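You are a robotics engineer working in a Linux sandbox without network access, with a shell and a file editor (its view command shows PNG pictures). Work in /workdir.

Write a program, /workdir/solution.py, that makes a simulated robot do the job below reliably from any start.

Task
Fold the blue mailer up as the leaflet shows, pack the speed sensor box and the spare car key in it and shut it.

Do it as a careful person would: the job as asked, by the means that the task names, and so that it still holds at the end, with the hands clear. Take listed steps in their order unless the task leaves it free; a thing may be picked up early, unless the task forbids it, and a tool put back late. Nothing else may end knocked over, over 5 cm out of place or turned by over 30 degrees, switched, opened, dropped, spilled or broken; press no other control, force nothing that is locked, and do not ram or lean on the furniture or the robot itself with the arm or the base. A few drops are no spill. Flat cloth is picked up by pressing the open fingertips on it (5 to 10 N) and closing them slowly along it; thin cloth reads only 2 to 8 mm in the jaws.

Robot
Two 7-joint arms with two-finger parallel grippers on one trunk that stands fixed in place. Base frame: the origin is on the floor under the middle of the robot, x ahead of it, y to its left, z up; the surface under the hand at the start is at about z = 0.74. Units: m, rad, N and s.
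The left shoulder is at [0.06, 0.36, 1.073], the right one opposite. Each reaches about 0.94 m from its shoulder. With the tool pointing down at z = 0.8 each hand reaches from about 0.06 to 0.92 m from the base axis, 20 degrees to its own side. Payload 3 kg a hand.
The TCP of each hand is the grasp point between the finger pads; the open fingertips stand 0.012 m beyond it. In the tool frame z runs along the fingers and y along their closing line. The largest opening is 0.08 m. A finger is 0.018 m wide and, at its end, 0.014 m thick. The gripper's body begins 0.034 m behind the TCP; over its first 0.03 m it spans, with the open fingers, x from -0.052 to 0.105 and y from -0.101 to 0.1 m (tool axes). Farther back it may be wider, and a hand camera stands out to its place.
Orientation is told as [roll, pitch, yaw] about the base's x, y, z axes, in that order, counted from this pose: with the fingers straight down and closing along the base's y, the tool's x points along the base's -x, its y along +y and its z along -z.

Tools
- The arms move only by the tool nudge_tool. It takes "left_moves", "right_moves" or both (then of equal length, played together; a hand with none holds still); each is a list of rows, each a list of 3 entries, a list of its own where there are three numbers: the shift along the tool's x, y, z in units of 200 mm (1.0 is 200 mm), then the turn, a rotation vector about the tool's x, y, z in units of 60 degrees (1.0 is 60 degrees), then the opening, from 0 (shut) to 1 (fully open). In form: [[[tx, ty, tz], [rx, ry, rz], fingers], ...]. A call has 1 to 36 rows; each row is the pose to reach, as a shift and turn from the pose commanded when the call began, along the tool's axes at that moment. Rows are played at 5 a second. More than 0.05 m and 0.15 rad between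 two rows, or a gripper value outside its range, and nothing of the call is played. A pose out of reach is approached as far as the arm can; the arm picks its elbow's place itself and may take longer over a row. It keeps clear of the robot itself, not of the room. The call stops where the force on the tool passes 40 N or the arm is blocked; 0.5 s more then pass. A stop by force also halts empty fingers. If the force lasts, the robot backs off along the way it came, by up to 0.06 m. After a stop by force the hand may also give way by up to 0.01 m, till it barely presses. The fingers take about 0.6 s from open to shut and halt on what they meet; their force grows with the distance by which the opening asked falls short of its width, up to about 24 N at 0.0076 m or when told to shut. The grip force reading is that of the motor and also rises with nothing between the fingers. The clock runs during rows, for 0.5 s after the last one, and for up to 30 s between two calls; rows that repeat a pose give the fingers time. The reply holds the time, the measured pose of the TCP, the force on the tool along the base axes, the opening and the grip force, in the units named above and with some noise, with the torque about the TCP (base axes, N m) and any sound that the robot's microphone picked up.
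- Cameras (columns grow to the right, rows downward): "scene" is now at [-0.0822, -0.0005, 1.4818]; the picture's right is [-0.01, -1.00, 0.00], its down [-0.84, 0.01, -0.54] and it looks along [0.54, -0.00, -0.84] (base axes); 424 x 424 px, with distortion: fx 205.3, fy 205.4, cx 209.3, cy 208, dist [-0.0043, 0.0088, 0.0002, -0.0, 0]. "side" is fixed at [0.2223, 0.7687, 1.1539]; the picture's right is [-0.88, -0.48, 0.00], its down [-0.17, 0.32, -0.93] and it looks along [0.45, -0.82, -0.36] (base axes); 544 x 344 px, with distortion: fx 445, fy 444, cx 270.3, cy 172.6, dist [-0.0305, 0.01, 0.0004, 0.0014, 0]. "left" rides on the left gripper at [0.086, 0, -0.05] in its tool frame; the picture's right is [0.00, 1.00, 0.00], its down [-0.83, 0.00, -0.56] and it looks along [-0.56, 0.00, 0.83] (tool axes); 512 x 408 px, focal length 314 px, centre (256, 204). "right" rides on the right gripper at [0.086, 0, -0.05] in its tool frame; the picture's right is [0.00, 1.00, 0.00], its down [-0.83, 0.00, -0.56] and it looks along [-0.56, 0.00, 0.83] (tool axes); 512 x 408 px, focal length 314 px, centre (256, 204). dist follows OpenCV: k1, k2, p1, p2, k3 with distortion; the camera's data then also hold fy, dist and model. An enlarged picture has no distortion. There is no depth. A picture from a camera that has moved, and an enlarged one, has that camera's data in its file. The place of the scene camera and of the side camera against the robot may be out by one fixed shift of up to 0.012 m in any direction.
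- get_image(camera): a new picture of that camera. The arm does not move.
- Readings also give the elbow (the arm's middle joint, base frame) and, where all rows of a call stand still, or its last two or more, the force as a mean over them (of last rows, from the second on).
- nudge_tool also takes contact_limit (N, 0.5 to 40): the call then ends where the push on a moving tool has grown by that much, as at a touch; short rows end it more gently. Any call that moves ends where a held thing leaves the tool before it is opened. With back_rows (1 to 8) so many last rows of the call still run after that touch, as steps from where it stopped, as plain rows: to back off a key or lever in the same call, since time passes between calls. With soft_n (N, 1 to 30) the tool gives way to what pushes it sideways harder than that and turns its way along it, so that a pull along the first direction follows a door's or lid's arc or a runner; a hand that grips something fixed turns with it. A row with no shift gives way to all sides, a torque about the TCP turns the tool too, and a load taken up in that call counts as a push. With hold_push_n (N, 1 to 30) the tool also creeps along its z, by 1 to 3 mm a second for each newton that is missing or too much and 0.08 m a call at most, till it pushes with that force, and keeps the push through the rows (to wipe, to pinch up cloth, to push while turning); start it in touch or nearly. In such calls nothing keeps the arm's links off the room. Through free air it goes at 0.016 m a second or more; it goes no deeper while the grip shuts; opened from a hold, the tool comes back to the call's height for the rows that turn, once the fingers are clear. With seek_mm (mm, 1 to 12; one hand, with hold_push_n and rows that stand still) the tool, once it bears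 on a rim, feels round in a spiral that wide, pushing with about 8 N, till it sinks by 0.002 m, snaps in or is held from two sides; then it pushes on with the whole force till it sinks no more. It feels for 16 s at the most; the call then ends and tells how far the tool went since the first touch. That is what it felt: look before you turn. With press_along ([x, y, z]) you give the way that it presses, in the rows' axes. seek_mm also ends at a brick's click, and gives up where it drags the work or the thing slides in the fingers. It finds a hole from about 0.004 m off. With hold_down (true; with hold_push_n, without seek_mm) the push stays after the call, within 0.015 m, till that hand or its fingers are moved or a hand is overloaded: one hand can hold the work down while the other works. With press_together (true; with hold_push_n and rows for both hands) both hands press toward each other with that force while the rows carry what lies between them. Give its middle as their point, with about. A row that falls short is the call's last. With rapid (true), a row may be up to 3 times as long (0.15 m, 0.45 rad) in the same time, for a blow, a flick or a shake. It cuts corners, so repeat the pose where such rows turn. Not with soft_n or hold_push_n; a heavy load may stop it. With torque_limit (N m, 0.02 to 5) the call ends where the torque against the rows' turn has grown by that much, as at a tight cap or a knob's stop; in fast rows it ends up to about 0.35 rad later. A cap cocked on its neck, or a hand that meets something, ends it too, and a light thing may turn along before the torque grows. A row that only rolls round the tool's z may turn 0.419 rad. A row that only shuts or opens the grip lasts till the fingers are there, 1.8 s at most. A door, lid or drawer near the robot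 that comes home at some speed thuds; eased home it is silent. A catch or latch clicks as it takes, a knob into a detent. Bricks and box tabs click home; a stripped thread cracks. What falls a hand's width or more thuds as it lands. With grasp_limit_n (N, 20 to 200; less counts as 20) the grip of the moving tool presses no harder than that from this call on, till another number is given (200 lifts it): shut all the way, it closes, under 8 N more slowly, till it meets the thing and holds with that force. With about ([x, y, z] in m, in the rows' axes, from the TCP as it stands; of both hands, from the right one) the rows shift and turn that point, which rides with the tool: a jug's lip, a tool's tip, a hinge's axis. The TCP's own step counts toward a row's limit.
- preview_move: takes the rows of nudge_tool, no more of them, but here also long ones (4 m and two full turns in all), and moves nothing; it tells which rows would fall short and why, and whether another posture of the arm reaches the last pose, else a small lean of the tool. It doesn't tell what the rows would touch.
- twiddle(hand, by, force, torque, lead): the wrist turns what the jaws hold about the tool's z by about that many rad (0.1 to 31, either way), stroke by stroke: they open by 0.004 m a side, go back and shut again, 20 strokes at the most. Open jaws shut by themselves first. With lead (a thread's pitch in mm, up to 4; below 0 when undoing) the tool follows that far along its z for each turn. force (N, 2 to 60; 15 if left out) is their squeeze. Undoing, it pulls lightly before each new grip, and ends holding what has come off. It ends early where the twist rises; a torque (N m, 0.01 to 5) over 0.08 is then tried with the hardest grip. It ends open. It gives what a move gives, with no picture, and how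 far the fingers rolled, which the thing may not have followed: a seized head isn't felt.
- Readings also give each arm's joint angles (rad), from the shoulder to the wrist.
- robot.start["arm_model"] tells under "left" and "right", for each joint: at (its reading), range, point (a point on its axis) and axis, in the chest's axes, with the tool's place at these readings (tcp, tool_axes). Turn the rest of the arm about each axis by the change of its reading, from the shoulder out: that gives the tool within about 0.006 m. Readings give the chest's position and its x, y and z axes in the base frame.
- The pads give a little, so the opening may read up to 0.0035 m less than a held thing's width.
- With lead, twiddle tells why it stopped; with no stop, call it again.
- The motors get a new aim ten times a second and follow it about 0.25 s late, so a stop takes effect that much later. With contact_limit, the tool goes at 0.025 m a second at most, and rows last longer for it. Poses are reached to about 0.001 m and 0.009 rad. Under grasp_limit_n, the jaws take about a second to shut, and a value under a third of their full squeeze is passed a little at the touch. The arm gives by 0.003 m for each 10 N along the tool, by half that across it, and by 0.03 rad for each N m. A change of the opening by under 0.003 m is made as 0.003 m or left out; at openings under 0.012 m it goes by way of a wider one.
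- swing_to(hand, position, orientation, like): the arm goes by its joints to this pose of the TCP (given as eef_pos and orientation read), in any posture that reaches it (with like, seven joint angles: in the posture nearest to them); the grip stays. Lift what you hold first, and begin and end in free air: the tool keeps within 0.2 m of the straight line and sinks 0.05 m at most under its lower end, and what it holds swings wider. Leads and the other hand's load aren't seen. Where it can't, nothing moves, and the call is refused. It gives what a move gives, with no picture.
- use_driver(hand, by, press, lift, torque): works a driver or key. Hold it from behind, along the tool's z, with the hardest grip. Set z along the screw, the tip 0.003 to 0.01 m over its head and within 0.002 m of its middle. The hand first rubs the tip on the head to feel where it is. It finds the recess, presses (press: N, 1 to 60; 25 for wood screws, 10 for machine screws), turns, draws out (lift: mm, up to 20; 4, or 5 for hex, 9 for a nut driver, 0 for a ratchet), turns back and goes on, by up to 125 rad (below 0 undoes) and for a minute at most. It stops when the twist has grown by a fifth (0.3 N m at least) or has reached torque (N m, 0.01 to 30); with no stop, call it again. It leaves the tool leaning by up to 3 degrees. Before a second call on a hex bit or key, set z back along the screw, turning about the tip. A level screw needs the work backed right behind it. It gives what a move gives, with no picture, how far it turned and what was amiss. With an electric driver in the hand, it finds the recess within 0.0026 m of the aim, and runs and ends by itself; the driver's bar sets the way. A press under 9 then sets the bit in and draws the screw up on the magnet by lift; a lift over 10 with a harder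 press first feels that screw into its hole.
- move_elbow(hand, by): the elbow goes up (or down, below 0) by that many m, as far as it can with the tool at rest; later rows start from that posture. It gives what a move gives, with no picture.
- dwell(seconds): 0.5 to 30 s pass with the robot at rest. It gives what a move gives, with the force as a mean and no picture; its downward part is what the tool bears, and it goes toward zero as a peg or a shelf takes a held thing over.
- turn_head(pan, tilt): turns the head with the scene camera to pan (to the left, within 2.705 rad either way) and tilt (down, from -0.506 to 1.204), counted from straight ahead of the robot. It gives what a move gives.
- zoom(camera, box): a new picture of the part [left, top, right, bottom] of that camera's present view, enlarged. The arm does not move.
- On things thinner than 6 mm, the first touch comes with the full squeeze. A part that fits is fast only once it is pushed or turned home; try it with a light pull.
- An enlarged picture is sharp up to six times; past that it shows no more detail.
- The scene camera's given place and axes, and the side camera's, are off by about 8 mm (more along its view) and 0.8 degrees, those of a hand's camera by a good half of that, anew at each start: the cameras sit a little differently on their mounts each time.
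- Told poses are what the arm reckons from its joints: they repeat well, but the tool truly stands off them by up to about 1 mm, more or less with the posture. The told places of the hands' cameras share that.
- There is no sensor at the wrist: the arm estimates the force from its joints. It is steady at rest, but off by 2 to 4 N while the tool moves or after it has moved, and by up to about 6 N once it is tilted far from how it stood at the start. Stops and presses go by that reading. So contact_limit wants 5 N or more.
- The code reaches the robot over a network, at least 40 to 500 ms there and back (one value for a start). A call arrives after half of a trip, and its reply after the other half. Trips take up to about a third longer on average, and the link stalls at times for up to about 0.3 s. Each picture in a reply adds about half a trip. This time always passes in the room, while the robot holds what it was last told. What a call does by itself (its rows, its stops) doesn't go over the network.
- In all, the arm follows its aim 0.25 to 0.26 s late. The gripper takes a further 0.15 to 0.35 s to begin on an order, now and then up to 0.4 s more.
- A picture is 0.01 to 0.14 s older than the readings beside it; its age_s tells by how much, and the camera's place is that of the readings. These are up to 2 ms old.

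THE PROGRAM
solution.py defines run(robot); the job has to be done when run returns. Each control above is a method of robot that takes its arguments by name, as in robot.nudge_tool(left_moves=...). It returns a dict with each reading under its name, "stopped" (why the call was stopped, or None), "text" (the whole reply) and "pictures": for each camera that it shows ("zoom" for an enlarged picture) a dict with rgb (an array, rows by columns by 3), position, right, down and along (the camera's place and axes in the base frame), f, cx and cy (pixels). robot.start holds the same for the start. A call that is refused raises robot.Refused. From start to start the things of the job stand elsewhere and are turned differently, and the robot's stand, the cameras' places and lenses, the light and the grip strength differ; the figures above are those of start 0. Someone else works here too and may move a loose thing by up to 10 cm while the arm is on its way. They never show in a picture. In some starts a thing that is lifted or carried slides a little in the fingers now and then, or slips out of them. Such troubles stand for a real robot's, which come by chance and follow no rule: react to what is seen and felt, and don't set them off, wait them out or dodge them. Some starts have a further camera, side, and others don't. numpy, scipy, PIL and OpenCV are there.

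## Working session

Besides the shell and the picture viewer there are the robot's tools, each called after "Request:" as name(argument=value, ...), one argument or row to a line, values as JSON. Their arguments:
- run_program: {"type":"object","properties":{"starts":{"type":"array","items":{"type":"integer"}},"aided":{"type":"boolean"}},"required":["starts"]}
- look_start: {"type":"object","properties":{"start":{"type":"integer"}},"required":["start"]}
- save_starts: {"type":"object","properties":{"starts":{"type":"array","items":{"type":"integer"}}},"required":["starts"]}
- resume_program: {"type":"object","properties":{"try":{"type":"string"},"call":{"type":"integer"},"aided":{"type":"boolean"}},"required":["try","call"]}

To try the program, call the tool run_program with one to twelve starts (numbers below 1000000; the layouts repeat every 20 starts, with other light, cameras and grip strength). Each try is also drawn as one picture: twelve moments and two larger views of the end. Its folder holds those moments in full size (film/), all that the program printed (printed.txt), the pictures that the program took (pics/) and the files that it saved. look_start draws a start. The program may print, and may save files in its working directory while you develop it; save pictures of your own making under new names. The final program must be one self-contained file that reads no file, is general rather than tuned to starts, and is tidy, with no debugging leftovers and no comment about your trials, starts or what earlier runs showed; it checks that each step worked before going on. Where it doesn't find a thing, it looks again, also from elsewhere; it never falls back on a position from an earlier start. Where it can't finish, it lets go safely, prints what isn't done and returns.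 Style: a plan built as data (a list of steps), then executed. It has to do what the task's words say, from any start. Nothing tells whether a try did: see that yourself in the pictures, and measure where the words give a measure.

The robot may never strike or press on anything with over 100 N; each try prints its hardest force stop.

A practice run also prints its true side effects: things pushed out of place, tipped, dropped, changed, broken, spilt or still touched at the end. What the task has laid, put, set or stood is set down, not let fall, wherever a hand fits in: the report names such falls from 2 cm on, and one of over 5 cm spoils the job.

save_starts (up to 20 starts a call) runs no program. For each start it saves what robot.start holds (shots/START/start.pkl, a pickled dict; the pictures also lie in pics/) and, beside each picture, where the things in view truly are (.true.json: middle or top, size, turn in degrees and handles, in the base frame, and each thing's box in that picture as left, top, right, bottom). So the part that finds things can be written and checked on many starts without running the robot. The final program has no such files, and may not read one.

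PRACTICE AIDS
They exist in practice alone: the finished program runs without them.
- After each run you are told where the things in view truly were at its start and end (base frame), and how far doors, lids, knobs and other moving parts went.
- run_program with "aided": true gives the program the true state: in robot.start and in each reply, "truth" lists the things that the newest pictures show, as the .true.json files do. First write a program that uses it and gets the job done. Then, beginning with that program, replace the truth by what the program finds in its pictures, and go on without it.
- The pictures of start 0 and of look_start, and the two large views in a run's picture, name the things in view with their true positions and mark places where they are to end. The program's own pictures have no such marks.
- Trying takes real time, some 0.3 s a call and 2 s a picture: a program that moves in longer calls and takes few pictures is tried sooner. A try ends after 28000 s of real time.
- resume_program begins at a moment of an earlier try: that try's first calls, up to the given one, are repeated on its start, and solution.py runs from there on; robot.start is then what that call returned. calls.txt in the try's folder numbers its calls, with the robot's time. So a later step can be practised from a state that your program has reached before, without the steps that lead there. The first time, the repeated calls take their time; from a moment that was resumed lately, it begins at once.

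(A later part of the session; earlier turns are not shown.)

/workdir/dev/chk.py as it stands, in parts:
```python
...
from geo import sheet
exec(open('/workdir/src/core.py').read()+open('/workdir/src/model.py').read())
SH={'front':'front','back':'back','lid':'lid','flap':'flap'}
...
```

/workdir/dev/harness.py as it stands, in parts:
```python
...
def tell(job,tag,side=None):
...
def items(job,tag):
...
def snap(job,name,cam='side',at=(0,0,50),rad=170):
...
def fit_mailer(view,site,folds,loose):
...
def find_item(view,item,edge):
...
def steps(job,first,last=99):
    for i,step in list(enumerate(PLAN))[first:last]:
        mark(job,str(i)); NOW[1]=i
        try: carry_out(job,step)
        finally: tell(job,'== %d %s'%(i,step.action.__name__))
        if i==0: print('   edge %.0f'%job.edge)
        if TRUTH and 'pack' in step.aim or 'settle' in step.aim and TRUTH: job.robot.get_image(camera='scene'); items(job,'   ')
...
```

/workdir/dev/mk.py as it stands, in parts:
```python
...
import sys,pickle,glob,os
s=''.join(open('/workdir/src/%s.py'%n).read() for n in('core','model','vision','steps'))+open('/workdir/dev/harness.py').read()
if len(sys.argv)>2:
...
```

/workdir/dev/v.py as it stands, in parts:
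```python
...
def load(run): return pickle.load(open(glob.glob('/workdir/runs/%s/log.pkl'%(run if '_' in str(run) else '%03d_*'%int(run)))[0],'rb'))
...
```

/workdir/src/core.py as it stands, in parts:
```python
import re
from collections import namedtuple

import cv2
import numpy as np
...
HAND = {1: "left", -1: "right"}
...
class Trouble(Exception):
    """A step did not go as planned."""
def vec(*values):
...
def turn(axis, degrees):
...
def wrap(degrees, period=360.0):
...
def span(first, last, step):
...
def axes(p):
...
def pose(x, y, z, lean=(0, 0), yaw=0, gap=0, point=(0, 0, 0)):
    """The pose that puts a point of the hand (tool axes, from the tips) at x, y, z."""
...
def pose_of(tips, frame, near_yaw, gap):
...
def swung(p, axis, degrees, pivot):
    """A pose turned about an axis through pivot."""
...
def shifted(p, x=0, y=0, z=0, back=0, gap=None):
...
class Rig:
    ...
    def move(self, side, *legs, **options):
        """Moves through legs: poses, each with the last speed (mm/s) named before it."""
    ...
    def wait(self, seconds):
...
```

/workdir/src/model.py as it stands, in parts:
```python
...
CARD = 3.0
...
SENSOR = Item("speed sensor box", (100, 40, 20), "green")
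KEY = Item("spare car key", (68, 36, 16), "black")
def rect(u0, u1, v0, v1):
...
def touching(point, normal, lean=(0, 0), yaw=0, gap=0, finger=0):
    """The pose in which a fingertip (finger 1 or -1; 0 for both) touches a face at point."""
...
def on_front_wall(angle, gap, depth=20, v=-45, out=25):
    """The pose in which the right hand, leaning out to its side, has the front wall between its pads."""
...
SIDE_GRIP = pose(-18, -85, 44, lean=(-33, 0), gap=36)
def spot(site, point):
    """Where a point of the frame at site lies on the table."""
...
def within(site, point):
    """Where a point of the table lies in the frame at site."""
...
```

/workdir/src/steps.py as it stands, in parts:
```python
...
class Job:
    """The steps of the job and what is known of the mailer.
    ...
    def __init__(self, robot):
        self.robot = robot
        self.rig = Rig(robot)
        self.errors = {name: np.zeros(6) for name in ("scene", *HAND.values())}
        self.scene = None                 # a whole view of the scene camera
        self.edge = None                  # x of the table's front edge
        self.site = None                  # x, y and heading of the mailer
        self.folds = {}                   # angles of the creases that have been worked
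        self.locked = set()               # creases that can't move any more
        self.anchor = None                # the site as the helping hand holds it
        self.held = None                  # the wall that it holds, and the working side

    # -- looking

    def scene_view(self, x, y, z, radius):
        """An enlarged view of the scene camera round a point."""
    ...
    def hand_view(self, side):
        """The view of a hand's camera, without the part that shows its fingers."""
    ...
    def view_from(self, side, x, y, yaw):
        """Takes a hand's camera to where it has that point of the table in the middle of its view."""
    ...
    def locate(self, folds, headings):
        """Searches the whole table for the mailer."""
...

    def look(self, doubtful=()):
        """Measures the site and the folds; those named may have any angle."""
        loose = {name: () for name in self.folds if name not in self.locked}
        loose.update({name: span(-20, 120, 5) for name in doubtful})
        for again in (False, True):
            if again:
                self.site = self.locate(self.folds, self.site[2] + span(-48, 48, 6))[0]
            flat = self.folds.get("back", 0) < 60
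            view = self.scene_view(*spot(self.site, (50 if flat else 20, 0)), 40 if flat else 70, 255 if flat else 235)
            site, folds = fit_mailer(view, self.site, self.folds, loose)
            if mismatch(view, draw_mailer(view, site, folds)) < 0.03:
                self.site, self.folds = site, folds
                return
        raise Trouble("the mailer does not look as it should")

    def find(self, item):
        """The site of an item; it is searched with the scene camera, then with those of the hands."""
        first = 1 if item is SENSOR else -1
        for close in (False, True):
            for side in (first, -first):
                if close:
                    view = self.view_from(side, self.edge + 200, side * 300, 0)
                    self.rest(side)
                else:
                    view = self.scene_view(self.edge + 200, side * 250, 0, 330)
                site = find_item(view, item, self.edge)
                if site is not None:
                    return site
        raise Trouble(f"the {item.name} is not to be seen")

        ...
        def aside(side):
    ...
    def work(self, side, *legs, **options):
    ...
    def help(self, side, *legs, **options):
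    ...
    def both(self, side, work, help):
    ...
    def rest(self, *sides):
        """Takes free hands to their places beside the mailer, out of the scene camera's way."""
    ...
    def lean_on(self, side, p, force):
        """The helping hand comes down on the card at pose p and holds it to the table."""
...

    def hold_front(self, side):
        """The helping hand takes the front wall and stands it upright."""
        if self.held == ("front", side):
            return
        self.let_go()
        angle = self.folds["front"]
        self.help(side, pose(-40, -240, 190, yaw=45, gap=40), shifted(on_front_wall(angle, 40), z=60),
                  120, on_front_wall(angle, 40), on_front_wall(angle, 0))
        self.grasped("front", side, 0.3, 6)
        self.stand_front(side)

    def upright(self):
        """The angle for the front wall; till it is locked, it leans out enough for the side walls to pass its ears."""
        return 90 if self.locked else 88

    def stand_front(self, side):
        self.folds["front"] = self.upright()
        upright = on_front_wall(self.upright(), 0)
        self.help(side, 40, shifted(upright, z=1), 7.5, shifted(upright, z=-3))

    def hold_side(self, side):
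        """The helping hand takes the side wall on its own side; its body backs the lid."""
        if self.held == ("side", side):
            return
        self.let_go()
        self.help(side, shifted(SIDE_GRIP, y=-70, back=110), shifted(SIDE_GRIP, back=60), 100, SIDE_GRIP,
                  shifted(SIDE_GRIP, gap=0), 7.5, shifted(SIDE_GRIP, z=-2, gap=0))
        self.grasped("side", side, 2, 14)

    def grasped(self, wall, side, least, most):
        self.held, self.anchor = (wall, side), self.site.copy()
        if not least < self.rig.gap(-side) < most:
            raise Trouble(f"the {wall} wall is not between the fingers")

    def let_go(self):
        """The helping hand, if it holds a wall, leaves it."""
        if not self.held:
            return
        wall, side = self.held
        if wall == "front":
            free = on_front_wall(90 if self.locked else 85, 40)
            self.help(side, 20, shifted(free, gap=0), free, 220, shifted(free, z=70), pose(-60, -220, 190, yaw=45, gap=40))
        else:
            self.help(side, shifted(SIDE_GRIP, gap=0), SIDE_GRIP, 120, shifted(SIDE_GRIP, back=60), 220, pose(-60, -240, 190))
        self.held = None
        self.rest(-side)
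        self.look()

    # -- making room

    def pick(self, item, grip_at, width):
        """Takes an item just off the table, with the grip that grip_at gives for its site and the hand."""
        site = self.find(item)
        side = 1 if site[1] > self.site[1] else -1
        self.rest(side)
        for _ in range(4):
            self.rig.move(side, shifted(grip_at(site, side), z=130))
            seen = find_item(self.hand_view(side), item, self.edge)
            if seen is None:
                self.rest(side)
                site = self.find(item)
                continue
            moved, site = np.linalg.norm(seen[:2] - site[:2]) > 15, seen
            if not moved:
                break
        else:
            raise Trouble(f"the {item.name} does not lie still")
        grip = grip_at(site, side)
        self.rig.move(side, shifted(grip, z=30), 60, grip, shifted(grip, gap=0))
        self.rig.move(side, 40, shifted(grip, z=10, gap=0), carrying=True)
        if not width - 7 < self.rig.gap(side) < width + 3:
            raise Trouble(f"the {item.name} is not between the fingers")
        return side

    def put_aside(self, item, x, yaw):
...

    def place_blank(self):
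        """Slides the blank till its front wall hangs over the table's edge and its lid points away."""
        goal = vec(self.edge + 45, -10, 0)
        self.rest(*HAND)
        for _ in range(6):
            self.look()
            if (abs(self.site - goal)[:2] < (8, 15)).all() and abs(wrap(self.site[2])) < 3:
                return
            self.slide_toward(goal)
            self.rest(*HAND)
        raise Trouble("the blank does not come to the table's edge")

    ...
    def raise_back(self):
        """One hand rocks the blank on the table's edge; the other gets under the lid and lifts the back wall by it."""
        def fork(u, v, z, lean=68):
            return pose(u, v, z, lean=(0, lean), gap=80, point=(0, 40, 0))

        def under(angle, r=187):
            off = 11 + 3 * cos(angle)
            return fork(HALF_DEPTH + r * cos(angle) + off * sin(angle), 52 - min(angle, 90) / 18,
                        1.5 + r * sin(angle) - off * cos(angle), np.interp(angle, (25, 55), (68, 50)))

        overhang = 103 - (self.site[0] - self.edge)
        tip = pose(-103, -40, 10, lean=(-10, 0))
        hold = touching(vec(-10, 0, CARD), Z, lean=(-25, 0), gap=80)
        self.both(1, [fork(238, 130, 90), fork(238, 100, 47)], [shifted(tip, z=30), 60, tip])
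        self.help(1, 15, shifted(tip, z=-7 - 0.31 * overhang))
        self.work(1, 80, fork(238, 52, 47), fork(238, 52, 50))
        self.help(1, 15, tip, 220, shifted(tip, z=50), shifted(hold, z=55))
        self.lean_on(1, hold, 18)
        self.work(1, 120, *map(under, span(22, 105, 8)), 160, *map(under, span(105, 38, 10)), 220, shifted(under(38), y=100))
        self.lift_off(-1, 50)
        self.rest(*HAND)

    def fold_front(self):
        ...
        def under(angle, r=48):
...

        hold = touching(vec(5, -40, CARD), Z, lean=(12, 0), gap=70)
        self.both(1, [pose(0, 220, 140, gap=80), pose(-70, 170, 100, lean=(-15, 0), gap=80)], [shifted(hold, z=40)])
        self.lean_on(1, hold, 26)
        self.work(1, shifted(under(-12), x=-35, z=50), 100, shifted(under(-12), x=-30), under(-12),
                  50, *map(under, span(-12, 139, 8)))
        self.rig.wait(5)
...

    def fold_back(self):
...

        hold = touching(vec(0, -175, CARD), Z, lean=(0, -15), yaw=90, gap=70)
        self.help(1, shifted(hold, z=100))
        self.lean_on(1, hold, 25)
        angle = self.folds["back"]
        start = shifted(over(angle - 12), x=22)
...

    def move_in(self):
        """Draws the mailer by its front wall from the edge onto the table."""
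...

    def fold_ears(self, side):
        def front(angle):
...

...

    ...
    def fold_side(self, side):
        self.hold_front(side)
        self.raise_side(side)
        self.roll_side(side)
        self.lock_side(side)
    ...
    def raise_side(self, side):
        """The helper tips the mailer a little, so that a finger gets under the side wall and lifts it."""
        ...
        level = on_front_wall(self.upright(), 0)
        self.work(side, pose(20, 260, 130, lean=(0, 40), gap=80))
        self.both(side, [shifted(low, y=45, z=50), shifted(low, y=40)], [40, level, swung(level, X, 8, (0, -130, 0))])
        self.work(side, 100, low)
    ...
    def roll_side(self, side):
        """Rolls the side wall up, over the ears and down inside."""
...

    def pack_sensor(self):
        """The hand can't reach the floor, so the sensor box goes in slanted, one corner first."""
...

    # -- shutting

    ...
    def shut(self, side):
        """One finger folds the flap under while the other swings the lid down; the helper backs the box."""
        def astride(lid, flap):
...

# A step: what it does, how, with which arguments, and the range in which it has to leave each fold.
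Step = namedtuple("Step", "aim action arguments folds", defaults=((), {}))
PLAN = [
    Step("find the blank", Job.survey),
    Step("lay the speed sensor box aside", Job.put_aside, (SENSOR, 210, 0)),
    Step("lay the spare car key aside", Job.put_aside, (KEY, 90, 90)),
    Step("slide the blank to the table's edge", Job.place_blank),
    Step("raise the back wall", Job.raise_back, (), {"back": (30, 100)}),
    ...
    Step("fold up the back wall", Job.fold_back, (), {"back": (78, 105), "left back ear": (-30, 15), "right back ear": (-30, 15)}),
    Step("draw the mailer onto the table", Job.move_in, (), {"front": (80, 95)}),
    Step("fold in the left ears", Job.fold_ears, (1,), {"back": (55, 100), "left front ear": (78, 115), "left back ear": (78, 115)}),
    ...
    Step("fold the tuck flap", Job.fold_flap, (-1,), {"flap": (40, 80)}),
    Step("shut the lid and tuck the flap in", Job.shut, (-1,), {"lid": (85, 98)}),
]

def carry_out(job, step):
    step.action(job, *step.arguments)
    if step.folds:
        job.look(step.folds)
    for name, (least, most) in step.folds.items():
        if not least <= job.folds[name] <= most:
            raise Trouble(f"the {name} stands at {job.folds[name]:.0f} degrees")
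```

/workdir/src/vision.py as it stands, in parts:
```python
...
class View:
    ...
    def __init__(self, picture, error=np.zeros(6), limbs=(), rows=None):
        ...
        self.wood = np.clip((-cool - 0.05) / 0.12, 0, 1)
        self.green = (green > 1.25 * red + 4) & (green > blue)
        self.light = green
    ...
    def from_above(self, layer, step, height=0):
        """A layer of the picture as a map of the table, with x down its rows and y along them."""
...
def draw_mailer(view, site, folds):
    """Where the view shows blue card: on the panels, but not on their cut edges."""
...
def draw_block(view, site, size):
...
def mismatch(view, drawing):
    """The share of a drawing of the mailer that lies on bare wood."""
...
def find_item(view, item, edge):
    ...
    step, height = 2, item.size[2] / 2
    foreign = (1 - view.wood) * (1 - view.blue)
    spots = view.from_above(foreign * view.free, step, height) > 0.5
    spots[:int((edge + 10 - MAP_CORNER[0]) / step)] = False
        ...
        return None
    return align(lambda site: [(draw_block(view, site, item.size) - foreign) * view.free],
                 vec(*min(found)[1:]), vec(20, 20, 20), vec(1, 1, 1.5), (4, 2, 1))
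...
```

```bash
cd /workdir && cp -r src keep/src_066 && python3 - <<'EOF'
s=open('src/steps.py').read()
def rep(a,b,n=1):
    global s
    assert s.count(a)>=1,a
    assert n!=1 or s.count(a)==1,a
    s=s.replace(a,b)
def between(a,b,new):
    global s
    i=s.index(a); j=s.index(b,i); s=s[:i]+new+s[j:]

rep('''        self.held = None                  # the wall that it holds, and the working side
''','''        self.held = None                  # the wall that it holds, and the working side
        self.load = None                  # the hand that carries an item, the item and the grip's height
''')
between("    def look(self, doubtful=()):","    def find(self, item):",'''    def mailer_view(self):
        flat = self.folds.get("back", 0) < 60
        return self.scene_view(*spot(self.site, (50 if flat else 20, 0)), 40 if flat else 70, 255 if flat else 235)

    def look(self, doubtful=()):
        """Measures the site and the folds; those named may have any angle."""
        loose = {name: () for name in self.folds if name not in self.locked}
        loose.update({name: span(-20, 120, 5) for name in doubtful})
        for again in (False, True):
            if again:
                self.site = self.locate(self.folds, self.site[2] + span(-48, 48, 6))[0]
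            view = self.mailer_view()
            site, folds = fit_mailer(view, self.site, self.folds, loose)
            if mismatch(view, draw_mailer(view, site, folds)) < 0.02:
                self.site, self.folds = site, folds
                return
        raise Trouble("the mailer does not look as it should")

    def confirm(self):
        """A last look, with the hands near, whether the mailer still stands where it was seen."""
        view = self.mailer_view()
        if mismatch(view, draw_mailer(view, self.site, self.folds)) > 0.02:
            raise Trouble("the mailer has moved")

    def amiss(self, folds):
        """Looks, and names the folds that are out of their ranges."""
        self.look(folds)
        return [f"the {name} stands at {self.folds[name]:.0f} degrees"
                for name, (least, most) in folds.items() if not least <= self.folds[name] <= most]

    def look_inside(self, side):
        """A view into the box from above."""
        self.work(side, pose(-30, 260, 260, yaw=-45, gap=80))
        view = self.view_from(side, *self.site[:2], -side * 90)
        self.work(side, pose(-30, 260, 260, yaw=-45, gap=80))
        self.rest(side)
        return view

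    def packed(self, item, site):
        """The corners of an item in the mailer's frame if it lies in the box, else None."""
        if site is None or (abs(within(self.site, site)) > (50, 80)).any():
            return None
        length, width = item.size[:2]
        return np.array([within(self.site, spot(site, corner)) for corner in rect(-length / 2, length / 2, -width / 2, width / 2)])

''')
between("    def hold_front(self, side):","    def upright(self):",'''    def hold_front(self, side):
        """The helping hand takes the front wall and stands it upright."""
        if self.held == ("front", side):
            return
        self.let_go()
        grip = on_front_wall(self.folds["front"], 40)
        self.help(side, pose(-40, -240, 190, yaw=45, gap=40), shifted(grip, z=60))
        self.confirm()
        self.help(side, 80, grip, shifted(grip, gap=0))
        self.grasped("front", side, 0.3, 6)
        self.stand_front(side)

''')
rep('''        self.help(side, shifted(SIDE_GRIP, y=-70, back=110), shifted(SIDE_GRIP, back=60), 100, SIDE_GRIP,
                  shifted(SIDE_GRIP, gap=0), 7.5, shifted(SIDE_GRIP, z=-2, gap=0))
''','''        self.help(side, shifted(SIDE_GRIP, y=-70, back=110), shifted(SIDE_GRIP, back=60))
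        self.confirm()
        self.help(side, 80, SIDE_GRIP, shifted(SIDE_GRIP, gap=0), 7.5, shifted(SIDE_GRIP, z=-2, gap=0))
''')
rep('''        self.rest(-side)
        self.look()

''','''        self.rest(-side)
        self.look()

    def draw_to(self, side, x, y):
        """The helping hand draws the mailer over the table by its front wall."""
        self.hold_front(side)
        lifted = shifted(on_front_wall(88 if self.locked else 83, 0), z=2)
        self.help(side, 60, lifted)
        self.site = self.anchor = vec(self.edge + x, y, 0)
        self.help(side, 80, lifted, carrying=True)
        self.stand_front(side)

    def withdraw(self):
        """After trouble, both hands let go and leave the work; an item that is still held is laid aside."""
        holder = self.held and -self.held[1]
        self.held = None
        for side in sorted(HAND, key=lambda side: side == holder):
            p = self.rig.aim[side]
            if self.load and self.load[0] == side and self.rig.gap(side) > 20:
                self.rig.move(side, 60, shifted(p, z=max(150 - p[2], 0) * (abs(p[1]) < 200)), carrying=True)
                self.lay_aside()
                continue
            gap = self.rig.gap(side) + 12 * (p[6] < 35)
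            clear = shifted(p, back=60, gap=gap)
            self.rig.move(side, shifted(p, gap=gap), 60, clear, 150, pose(clear[0], clear[1] + side * 60, 260, yaw=p[5] / 2, gap=gap))
            self.rest(side)
        self.load = None

''')
between("    def pick(self, item, grip_at, width):","    def place_blank(self):",'''    def pick(self, item, site, grip_at, width):
        """Takes an item just off the table, with the grip that grip_at gives for its site and the hand."""
        side = 1 if site[1] > self.site[1] else -1
        self.rest(side)
        for _ in range(4):
            self.rig.move(side, shifted(grip_at(site, side), z=130))
            seen = find_item(self.hand_view(side), item, self.edge)
            if seen is None:
                self.rest(side)
                site = self.find(item)
                continue
            moved, site = np.linalg.norm(seen[:2] - site[:2]) > 15, seen
            if not moved:
                break
        else:
            raise Trouble(f"the {item.name} does not lie still")
        grip = grip_at(site, side)
        self.rig.move(side, shifted(grip, z=35), 40, grip, shifted(grip, gap=0))
        self.rig.move(side, 40, shifted(grip, z=10, gap=0), carrying=True)
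        if not width - 7 < self.rig.gap(side) < width + 3:
            raise Trouble(f"the {item.name} is not between the fingers")
        self.load = side, item, grip[2]
        return side

    def put_aside(self, item):
        def across(site, side):
            return pose(*site[:2], 4, yaw=wrap(site[2] + side * 30, 180) - side * 30, gap=70)

        self.pick(item, self.find(item), across, item.size[1])
        self.lay_aside()

    def lay_aside(self):
        """Lays the item that is held where neither the blank nor the hands will come."""
        side, item, height = self.load
        x, yaw = (210, 0) if item is SENSOR else (90, 90)
        down = pose(self.edge + x, side * 440, height, yaw=-side * yaw)
        self.rig.move(side, 150, shifted(down, z=max(self.rig.aim[side][2] - height, 10)), 80, shifted(down, z=10),
                      20, shifted(down, z=0.5), carrying=True)
        self.load = None
        self.rig.move(side, shifted(down, gap=80), 120, shifted(down, z=40, gap=80), 220, shifted(down, z=130, gap=80))
        seen = find_item(self.hand_view(side), item, self.edge)
        self.rest(side)
        if seen is None or np.linalg.norm(seen[:2] - down[:2]) > 50:
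            raise Trouble(f"the {item.name} does not lie aside")

''')
rep("def place_blank(self):","def place_blank(self, slack=1):")
rep('''            if (abs(self.site - goal)[:2] < (8, 15)).all() and abs(wrap(self.site[2])) < 3:''',
    '''            if (abs(vec(*(self.site - goal)[:2], wrap(self.site[2]))) < slack * vec(8, 15, 3)).all():''')
rep('''        overhang = 103 - (self.site[0] - self.edge)
''','''        self.place_blank(slack=1.3)
        overhang = 103 - (self.site[0] - self.edge)
''')
rep('''[shifted(tip, z=30), 60, tip])
        self.help(1, 15, shifted(tip''','''[shifted(tip, z=30)])
        self.confirm()
        self.help(1, 60, tip, 15, shifted(tip''')
rep('''        hold = touching(vec(5, -40, CARD), Z, lean=(12, 0), gap=70)
''','''        self.place_blank(slack=1.8)
        hold = touching(vec(5, -40, CARD), Z, lean=(12, 0), gap=70)
''')
rep('''        self.lean_on(1, hold, 26)
''','''        self.confirm()
        self.lean_on(1, hold, 26)
''')
rep('''        self.help(1, shifted(hold, z=100))
        self.lean_on(1, hold, 25)''','''        self.help(1, shifted(hold, z=100))
        self.confirm()
        self.lean_on(1, hold, 25)''')
between("    def move_in(self):","    def fold_ears(self, side):","")
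rep('''        self.raise_side(side)
        self.roll_side(side)''','''        if self.folds.get(HAND[side] + " outer", 0) < 25:
            self.raise_side(side)
        self.roll_side(side)''')
rep('''        self.work(side, pose(20, 260, 130, lean=(0, 40), gap=80))
        self.both(side, [shifted(low''','''        self.work(side, pose(20, 260, 130, lean=(0, 40), gap=80))
        self.both(side, [shifted(low''')
between("    def pack_sensor(self):","    # -- shutting",'''    def fetch(self, item, grip_at, width):
        """Picks an item up for packing and gives the hand; gives None if it lies in the box already."""
        self.let_go()
        site = self.find(item)
        if self.packed(item, site) is not None:
            return None
        if abs(site[1] - self.site[1]) < 240:
            side = 1 if site[1] > self.site[1] else -1
            self.draw_to(side, 165, site[1] - side * 240)
            self.let_go()
            self.put_aside(item)
            self.draw_to(side, 165, 0)
            self.let_go()
            site = self.find(item)
        return self.pick(item, site, grip_at, width)

    def pack_sensor(self):
        """The hand can't reach the floor, so the sensor box goes in slanted, one corner first."""
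        def by_its_end(site, side):
            yaw = wrap(site[2], 180)
            return pose(*spot(vec(*site[:2], yaw), (-38, 0)), 8, yaw=yaw, gap=65)

        if side := self.fetch(SENSOR, by_its_end, 40):
            level = pose(0, 38, -2, yaw=-90)
            slant = turn(Z, -26.5) @ turn(X, 31) @ turn(Y, -37)
            down = pose_of(vec(-2, -8, 46.5) + slant @ level[:3], slant @ axes(level), -120, 0)
            self.work(side, 150, pose(-70, 300, 18, yaw=-90), carrying=True)
            self.confirm()
            self.work(side, 150, pose(-70, 210, 90, yaw=-90), pose(-67, 70, 92, yaw=-90), shifted(down, x=-25, z=72),
                      80, shifted(down, x=-3, z=55), shifted(down, z=20), 20, shifted(down, z=5), 7.5, down, carrying=True)
            self.load = None
            self.work(side, shifted(down, gap=48), shifted(down, gap=48), 25, shifted(down, back=20, gap=48),
                      150, shifted(down, back=90, gap=48), 220, pose(-20, 230, 190, yaw=-60, gap=48))
        self.sensor_corners()

    def sensor_corners(self):
        view = self.look_inside(1)
        self.look()
        corners = self.packed(SENSOR, find_item(view, SENSOR, self.edge))
        if corners is None:
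            raise Trouble(f"the {SENSOR.name} is not in the mailer")
        return corners

    def settle_sensor(self, side):
        """Tilts the box, so that the sensor box slides to the back wall and leaves room for the key."""
        level = on_front_wall(90, 0)
        self.hold_front(side)
        tilts = [swung(level, Y, angle, (53, 0, 0)) for angle in span(3, 46, 8)]
        self.help(side, 60, *tilts, *tilts[-1:] * 4, *tilts[::-1], 10, level, carrying=True)
        self.let_go()
        if self.sensor_corners()[:, 0].min() < -6:
            raise Trouble(f"the {SENSOR.name} leaves no room")

    def pack_key(self):
        def by_its_ends(site, side):
            return pose(*site[:2], 4, yaw=wrap(site[2] + 90, 180), gap=80)

        down = pose(-23, 0, 19.5)
        if side := self.fetch(KEY, by_its_ends, 68):
            self.work(side, 150, pose(-30, 270, 14), carrying=True)
            self.confirm()
            self.work(side, 150, pose(-30, 200, 80), pose(-25, 0, 80), 80, shifted(down, z=15), 15, down, carrying=True)
            self.load = None
            self.work(side, shifted(down, gap=80), shifted(down, gap=80), 100, shifted(down, x=-5, z=80, gap=80),
                      220, pose(-30, 230, 150, gap=80))
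        view = self.look_inside(-1)
        drawing = draw_block(view, vec(*spot(self.site, down[:2]), self.site[2] + 90), KEY.size)
        if (drawing * view.foreign).sum() < 0.6 * drawing.sum() and self.packed(KEY, find_item(view, KEY, self.edge)) is None:
            raise Trouble(f"the {KEY.name} is not in the mailer")

''')
between("        self.let_go()\n        lid, flap = self.folds","# A step: what it does",'''        self.let_go()
        lid, flap = self.folds["lid"] + 5, self.folds["flap"] - 15
        stop = touching(vec(52, -70, 42), X, lean=(22, -36), yaw=90)
        over = pose(-38, -15, 68.5, yaw=-90, gap=64)
        tuck = [] if lid > 75 else [
            astride(lid, flap), 30, *(astride(lid, angle) for angle in span(flap, 115, 9)),
            40, *(astride(angle, 115) for angle in span(lid, 62, 5)), 30, astride(68, 112), astride(74, 107),
            pose(-27, -15, 68.5, lean=(-2, 0), yaw=-90, gap=42)]
        self.both(side, [pose(20, 160, 260, yaw=-90, gap=40), shifted((tuck or [over])[0], z=45)],
                  [pose(40, -220, 120, lean=(10, -30), yaw=90), shifted(stop, x=20, y=-70, z=10)])
        self.confirm()
        self.help(side, shifted(stop, x=15), 40, stop)
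        self.work(side, 80, *tuck, over, 7.5, shifted(over, z=-14))
        self.rig.wait(6)
        self.work(side, 40, shifted(over, z=15), 220, shifted(over, z=90), pose(0, 220, 200, yaw=-45, gap=70))
        self.help(side, 60, shifted(stop, x=15), 220, shifted(stop, x=20, y=-70, z=10), pose(0, -240, 200, yaw=45))
        self.rest(*HAND)
        self.check_lid(side)

    def check_lid(self, side):
        """Only a low view from the side shows whether the lid is all the way down."""
        self.look(("lid", "flap"))
        if self.folds["lid"] > 70:
            self.work(side, pose(0, 240, 70, lean=(0, 40), yaw=-90, gap=80))
            view = self.hand_view(side)
            self.rest(side)
            self.folds = fit_mailer(view, self.site, {**self.folds, "lid": 90, "flap": 90}, {"lid": span(70, 90, 2)})[1]
        if self.folds["lid"] < 86:
            raise Trouble(f"the lid stands at {self.folds['lid']:.0f} degrees")


''')
rep('Job.put_aside, (SENSOR, 210, 0))','Job.put_aside, (SENSOR,))'); rep('Job.put_aside, (KEY, 90, 90))','Job.put_aside, (KEY,))')
rep('Job.move_in, (), ','Job.draw_to, (1, 165, 0), ')
rep('Job.shut, (-1,), {"lid": (85, 98)}),','Job.shut, (-1,)),')
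s=s[:s.index("def carry_out(job, step):")]+'''def carry_out(job, step):
    """Tries a step till it has worked, a few times at most; tells whether it has."""
    troubles = Trouble, job.robot.Refused
    for attempt in range(ATTEMPTS):
        try:
            if attempt and job.edge and not job.amiss(step.folds) and step.folds:
                return True
            step.action(job, *step.arguments)
            if step.folds and (faults := job.amiss(step.folds)):
                raise Trouble(", ".join(faults))
            return True
        except troubles as trouble:
            print(f"Trouble at '{step.aim}': {trouble}")
        for _ in range(3):
            with suppress(*troubles):
                job.withdraw()
                break
    return False


def run(robot):
    job = Job(robot)
    for index, step in enumerate(PLAN):
        if not carry_out(job, step):
            print("Not done:", "; ".join(rest.aim for rest in PLAN[index:]))
            return
    print("The mailer is folded, packed and shut.")
'''
rep('''Step("shut the lid and tuck the flap in", Job.shut, (-1,)),
]
''','''Step("shut the lid and tuck the flap in", Job.shut, (-1,)),
]
ATTEMPTS = 4
''')
open('src/steps.py','w').write(s)

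s=open('src/core.py').read()
rep("from collections import namedtuple\n","from collections import namedtuple\nfrom contextlib import suppress\n")
open('src/core.py','w').write(s)
s=open('src/vision.py').read()
rep('''        self.green = (green''','''        self.foreign = (1 - self.wood) * (1 - self.blue)
        self.green = (green''')
rep('''    foreign = (1 - view.wood) * (1 - view.blue)
''','')
rep("view.from_above(foreign * view.free","view.from_above(view.foreign * view.free")
rep("item.size) - foreign)","item.size) - view.foreign)")
open('src/vision.py','w').write(s)

s=open('dev/harness.py').read()
rep('''        try: carry_out(job,step)
        finally: tell(job,'== %d %s'%(i,step.action.__name__))
''','''        try: ok=carry_out(job,step)
        finally: tell(job,'== %d %s'%(i,step.action.__name__))
        if not ok: raise Trouble('gave up')
''')
s+='''_withdraw=Job.withdraw; NT=[0]
def _w(job):
    NT[0]+=1
    if NT[0]<=6 and job.scene is not None:
        job.robot.get_image(camera='scene')
        for h in HAND: tell(job,'   trouble',h)
        if job.site is not None:
            snap(job,'w%d_scene'%NT[0],'scene',rad=260)
            try: snap(job,'w%d_side'%NT[0],rad=230)
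            except job.robot.Refused: pass
    _withdraw(job)
Job.withdraw=_w
_mis=mismatch
def _confirm(job):
    v=job.mailer_view(); m=mismatch(v,draw_mailer(v,job.site,job.folds)); LOG.append(('confirm',v.args,job.site.copy(),dict(job.folds),m))
    if m>0.006: print('   confirm %.3f'%m)
    if m>0.02: raise Trouble("the mailer has moved")
Job.confirm=_confirm
'''
open('dev/harness.py','w').write(s)
EOF
python3 dev/mk.py 'steps(job,13,20)' 063_start2 13
```

```text
resume 063_start2 call 227
```

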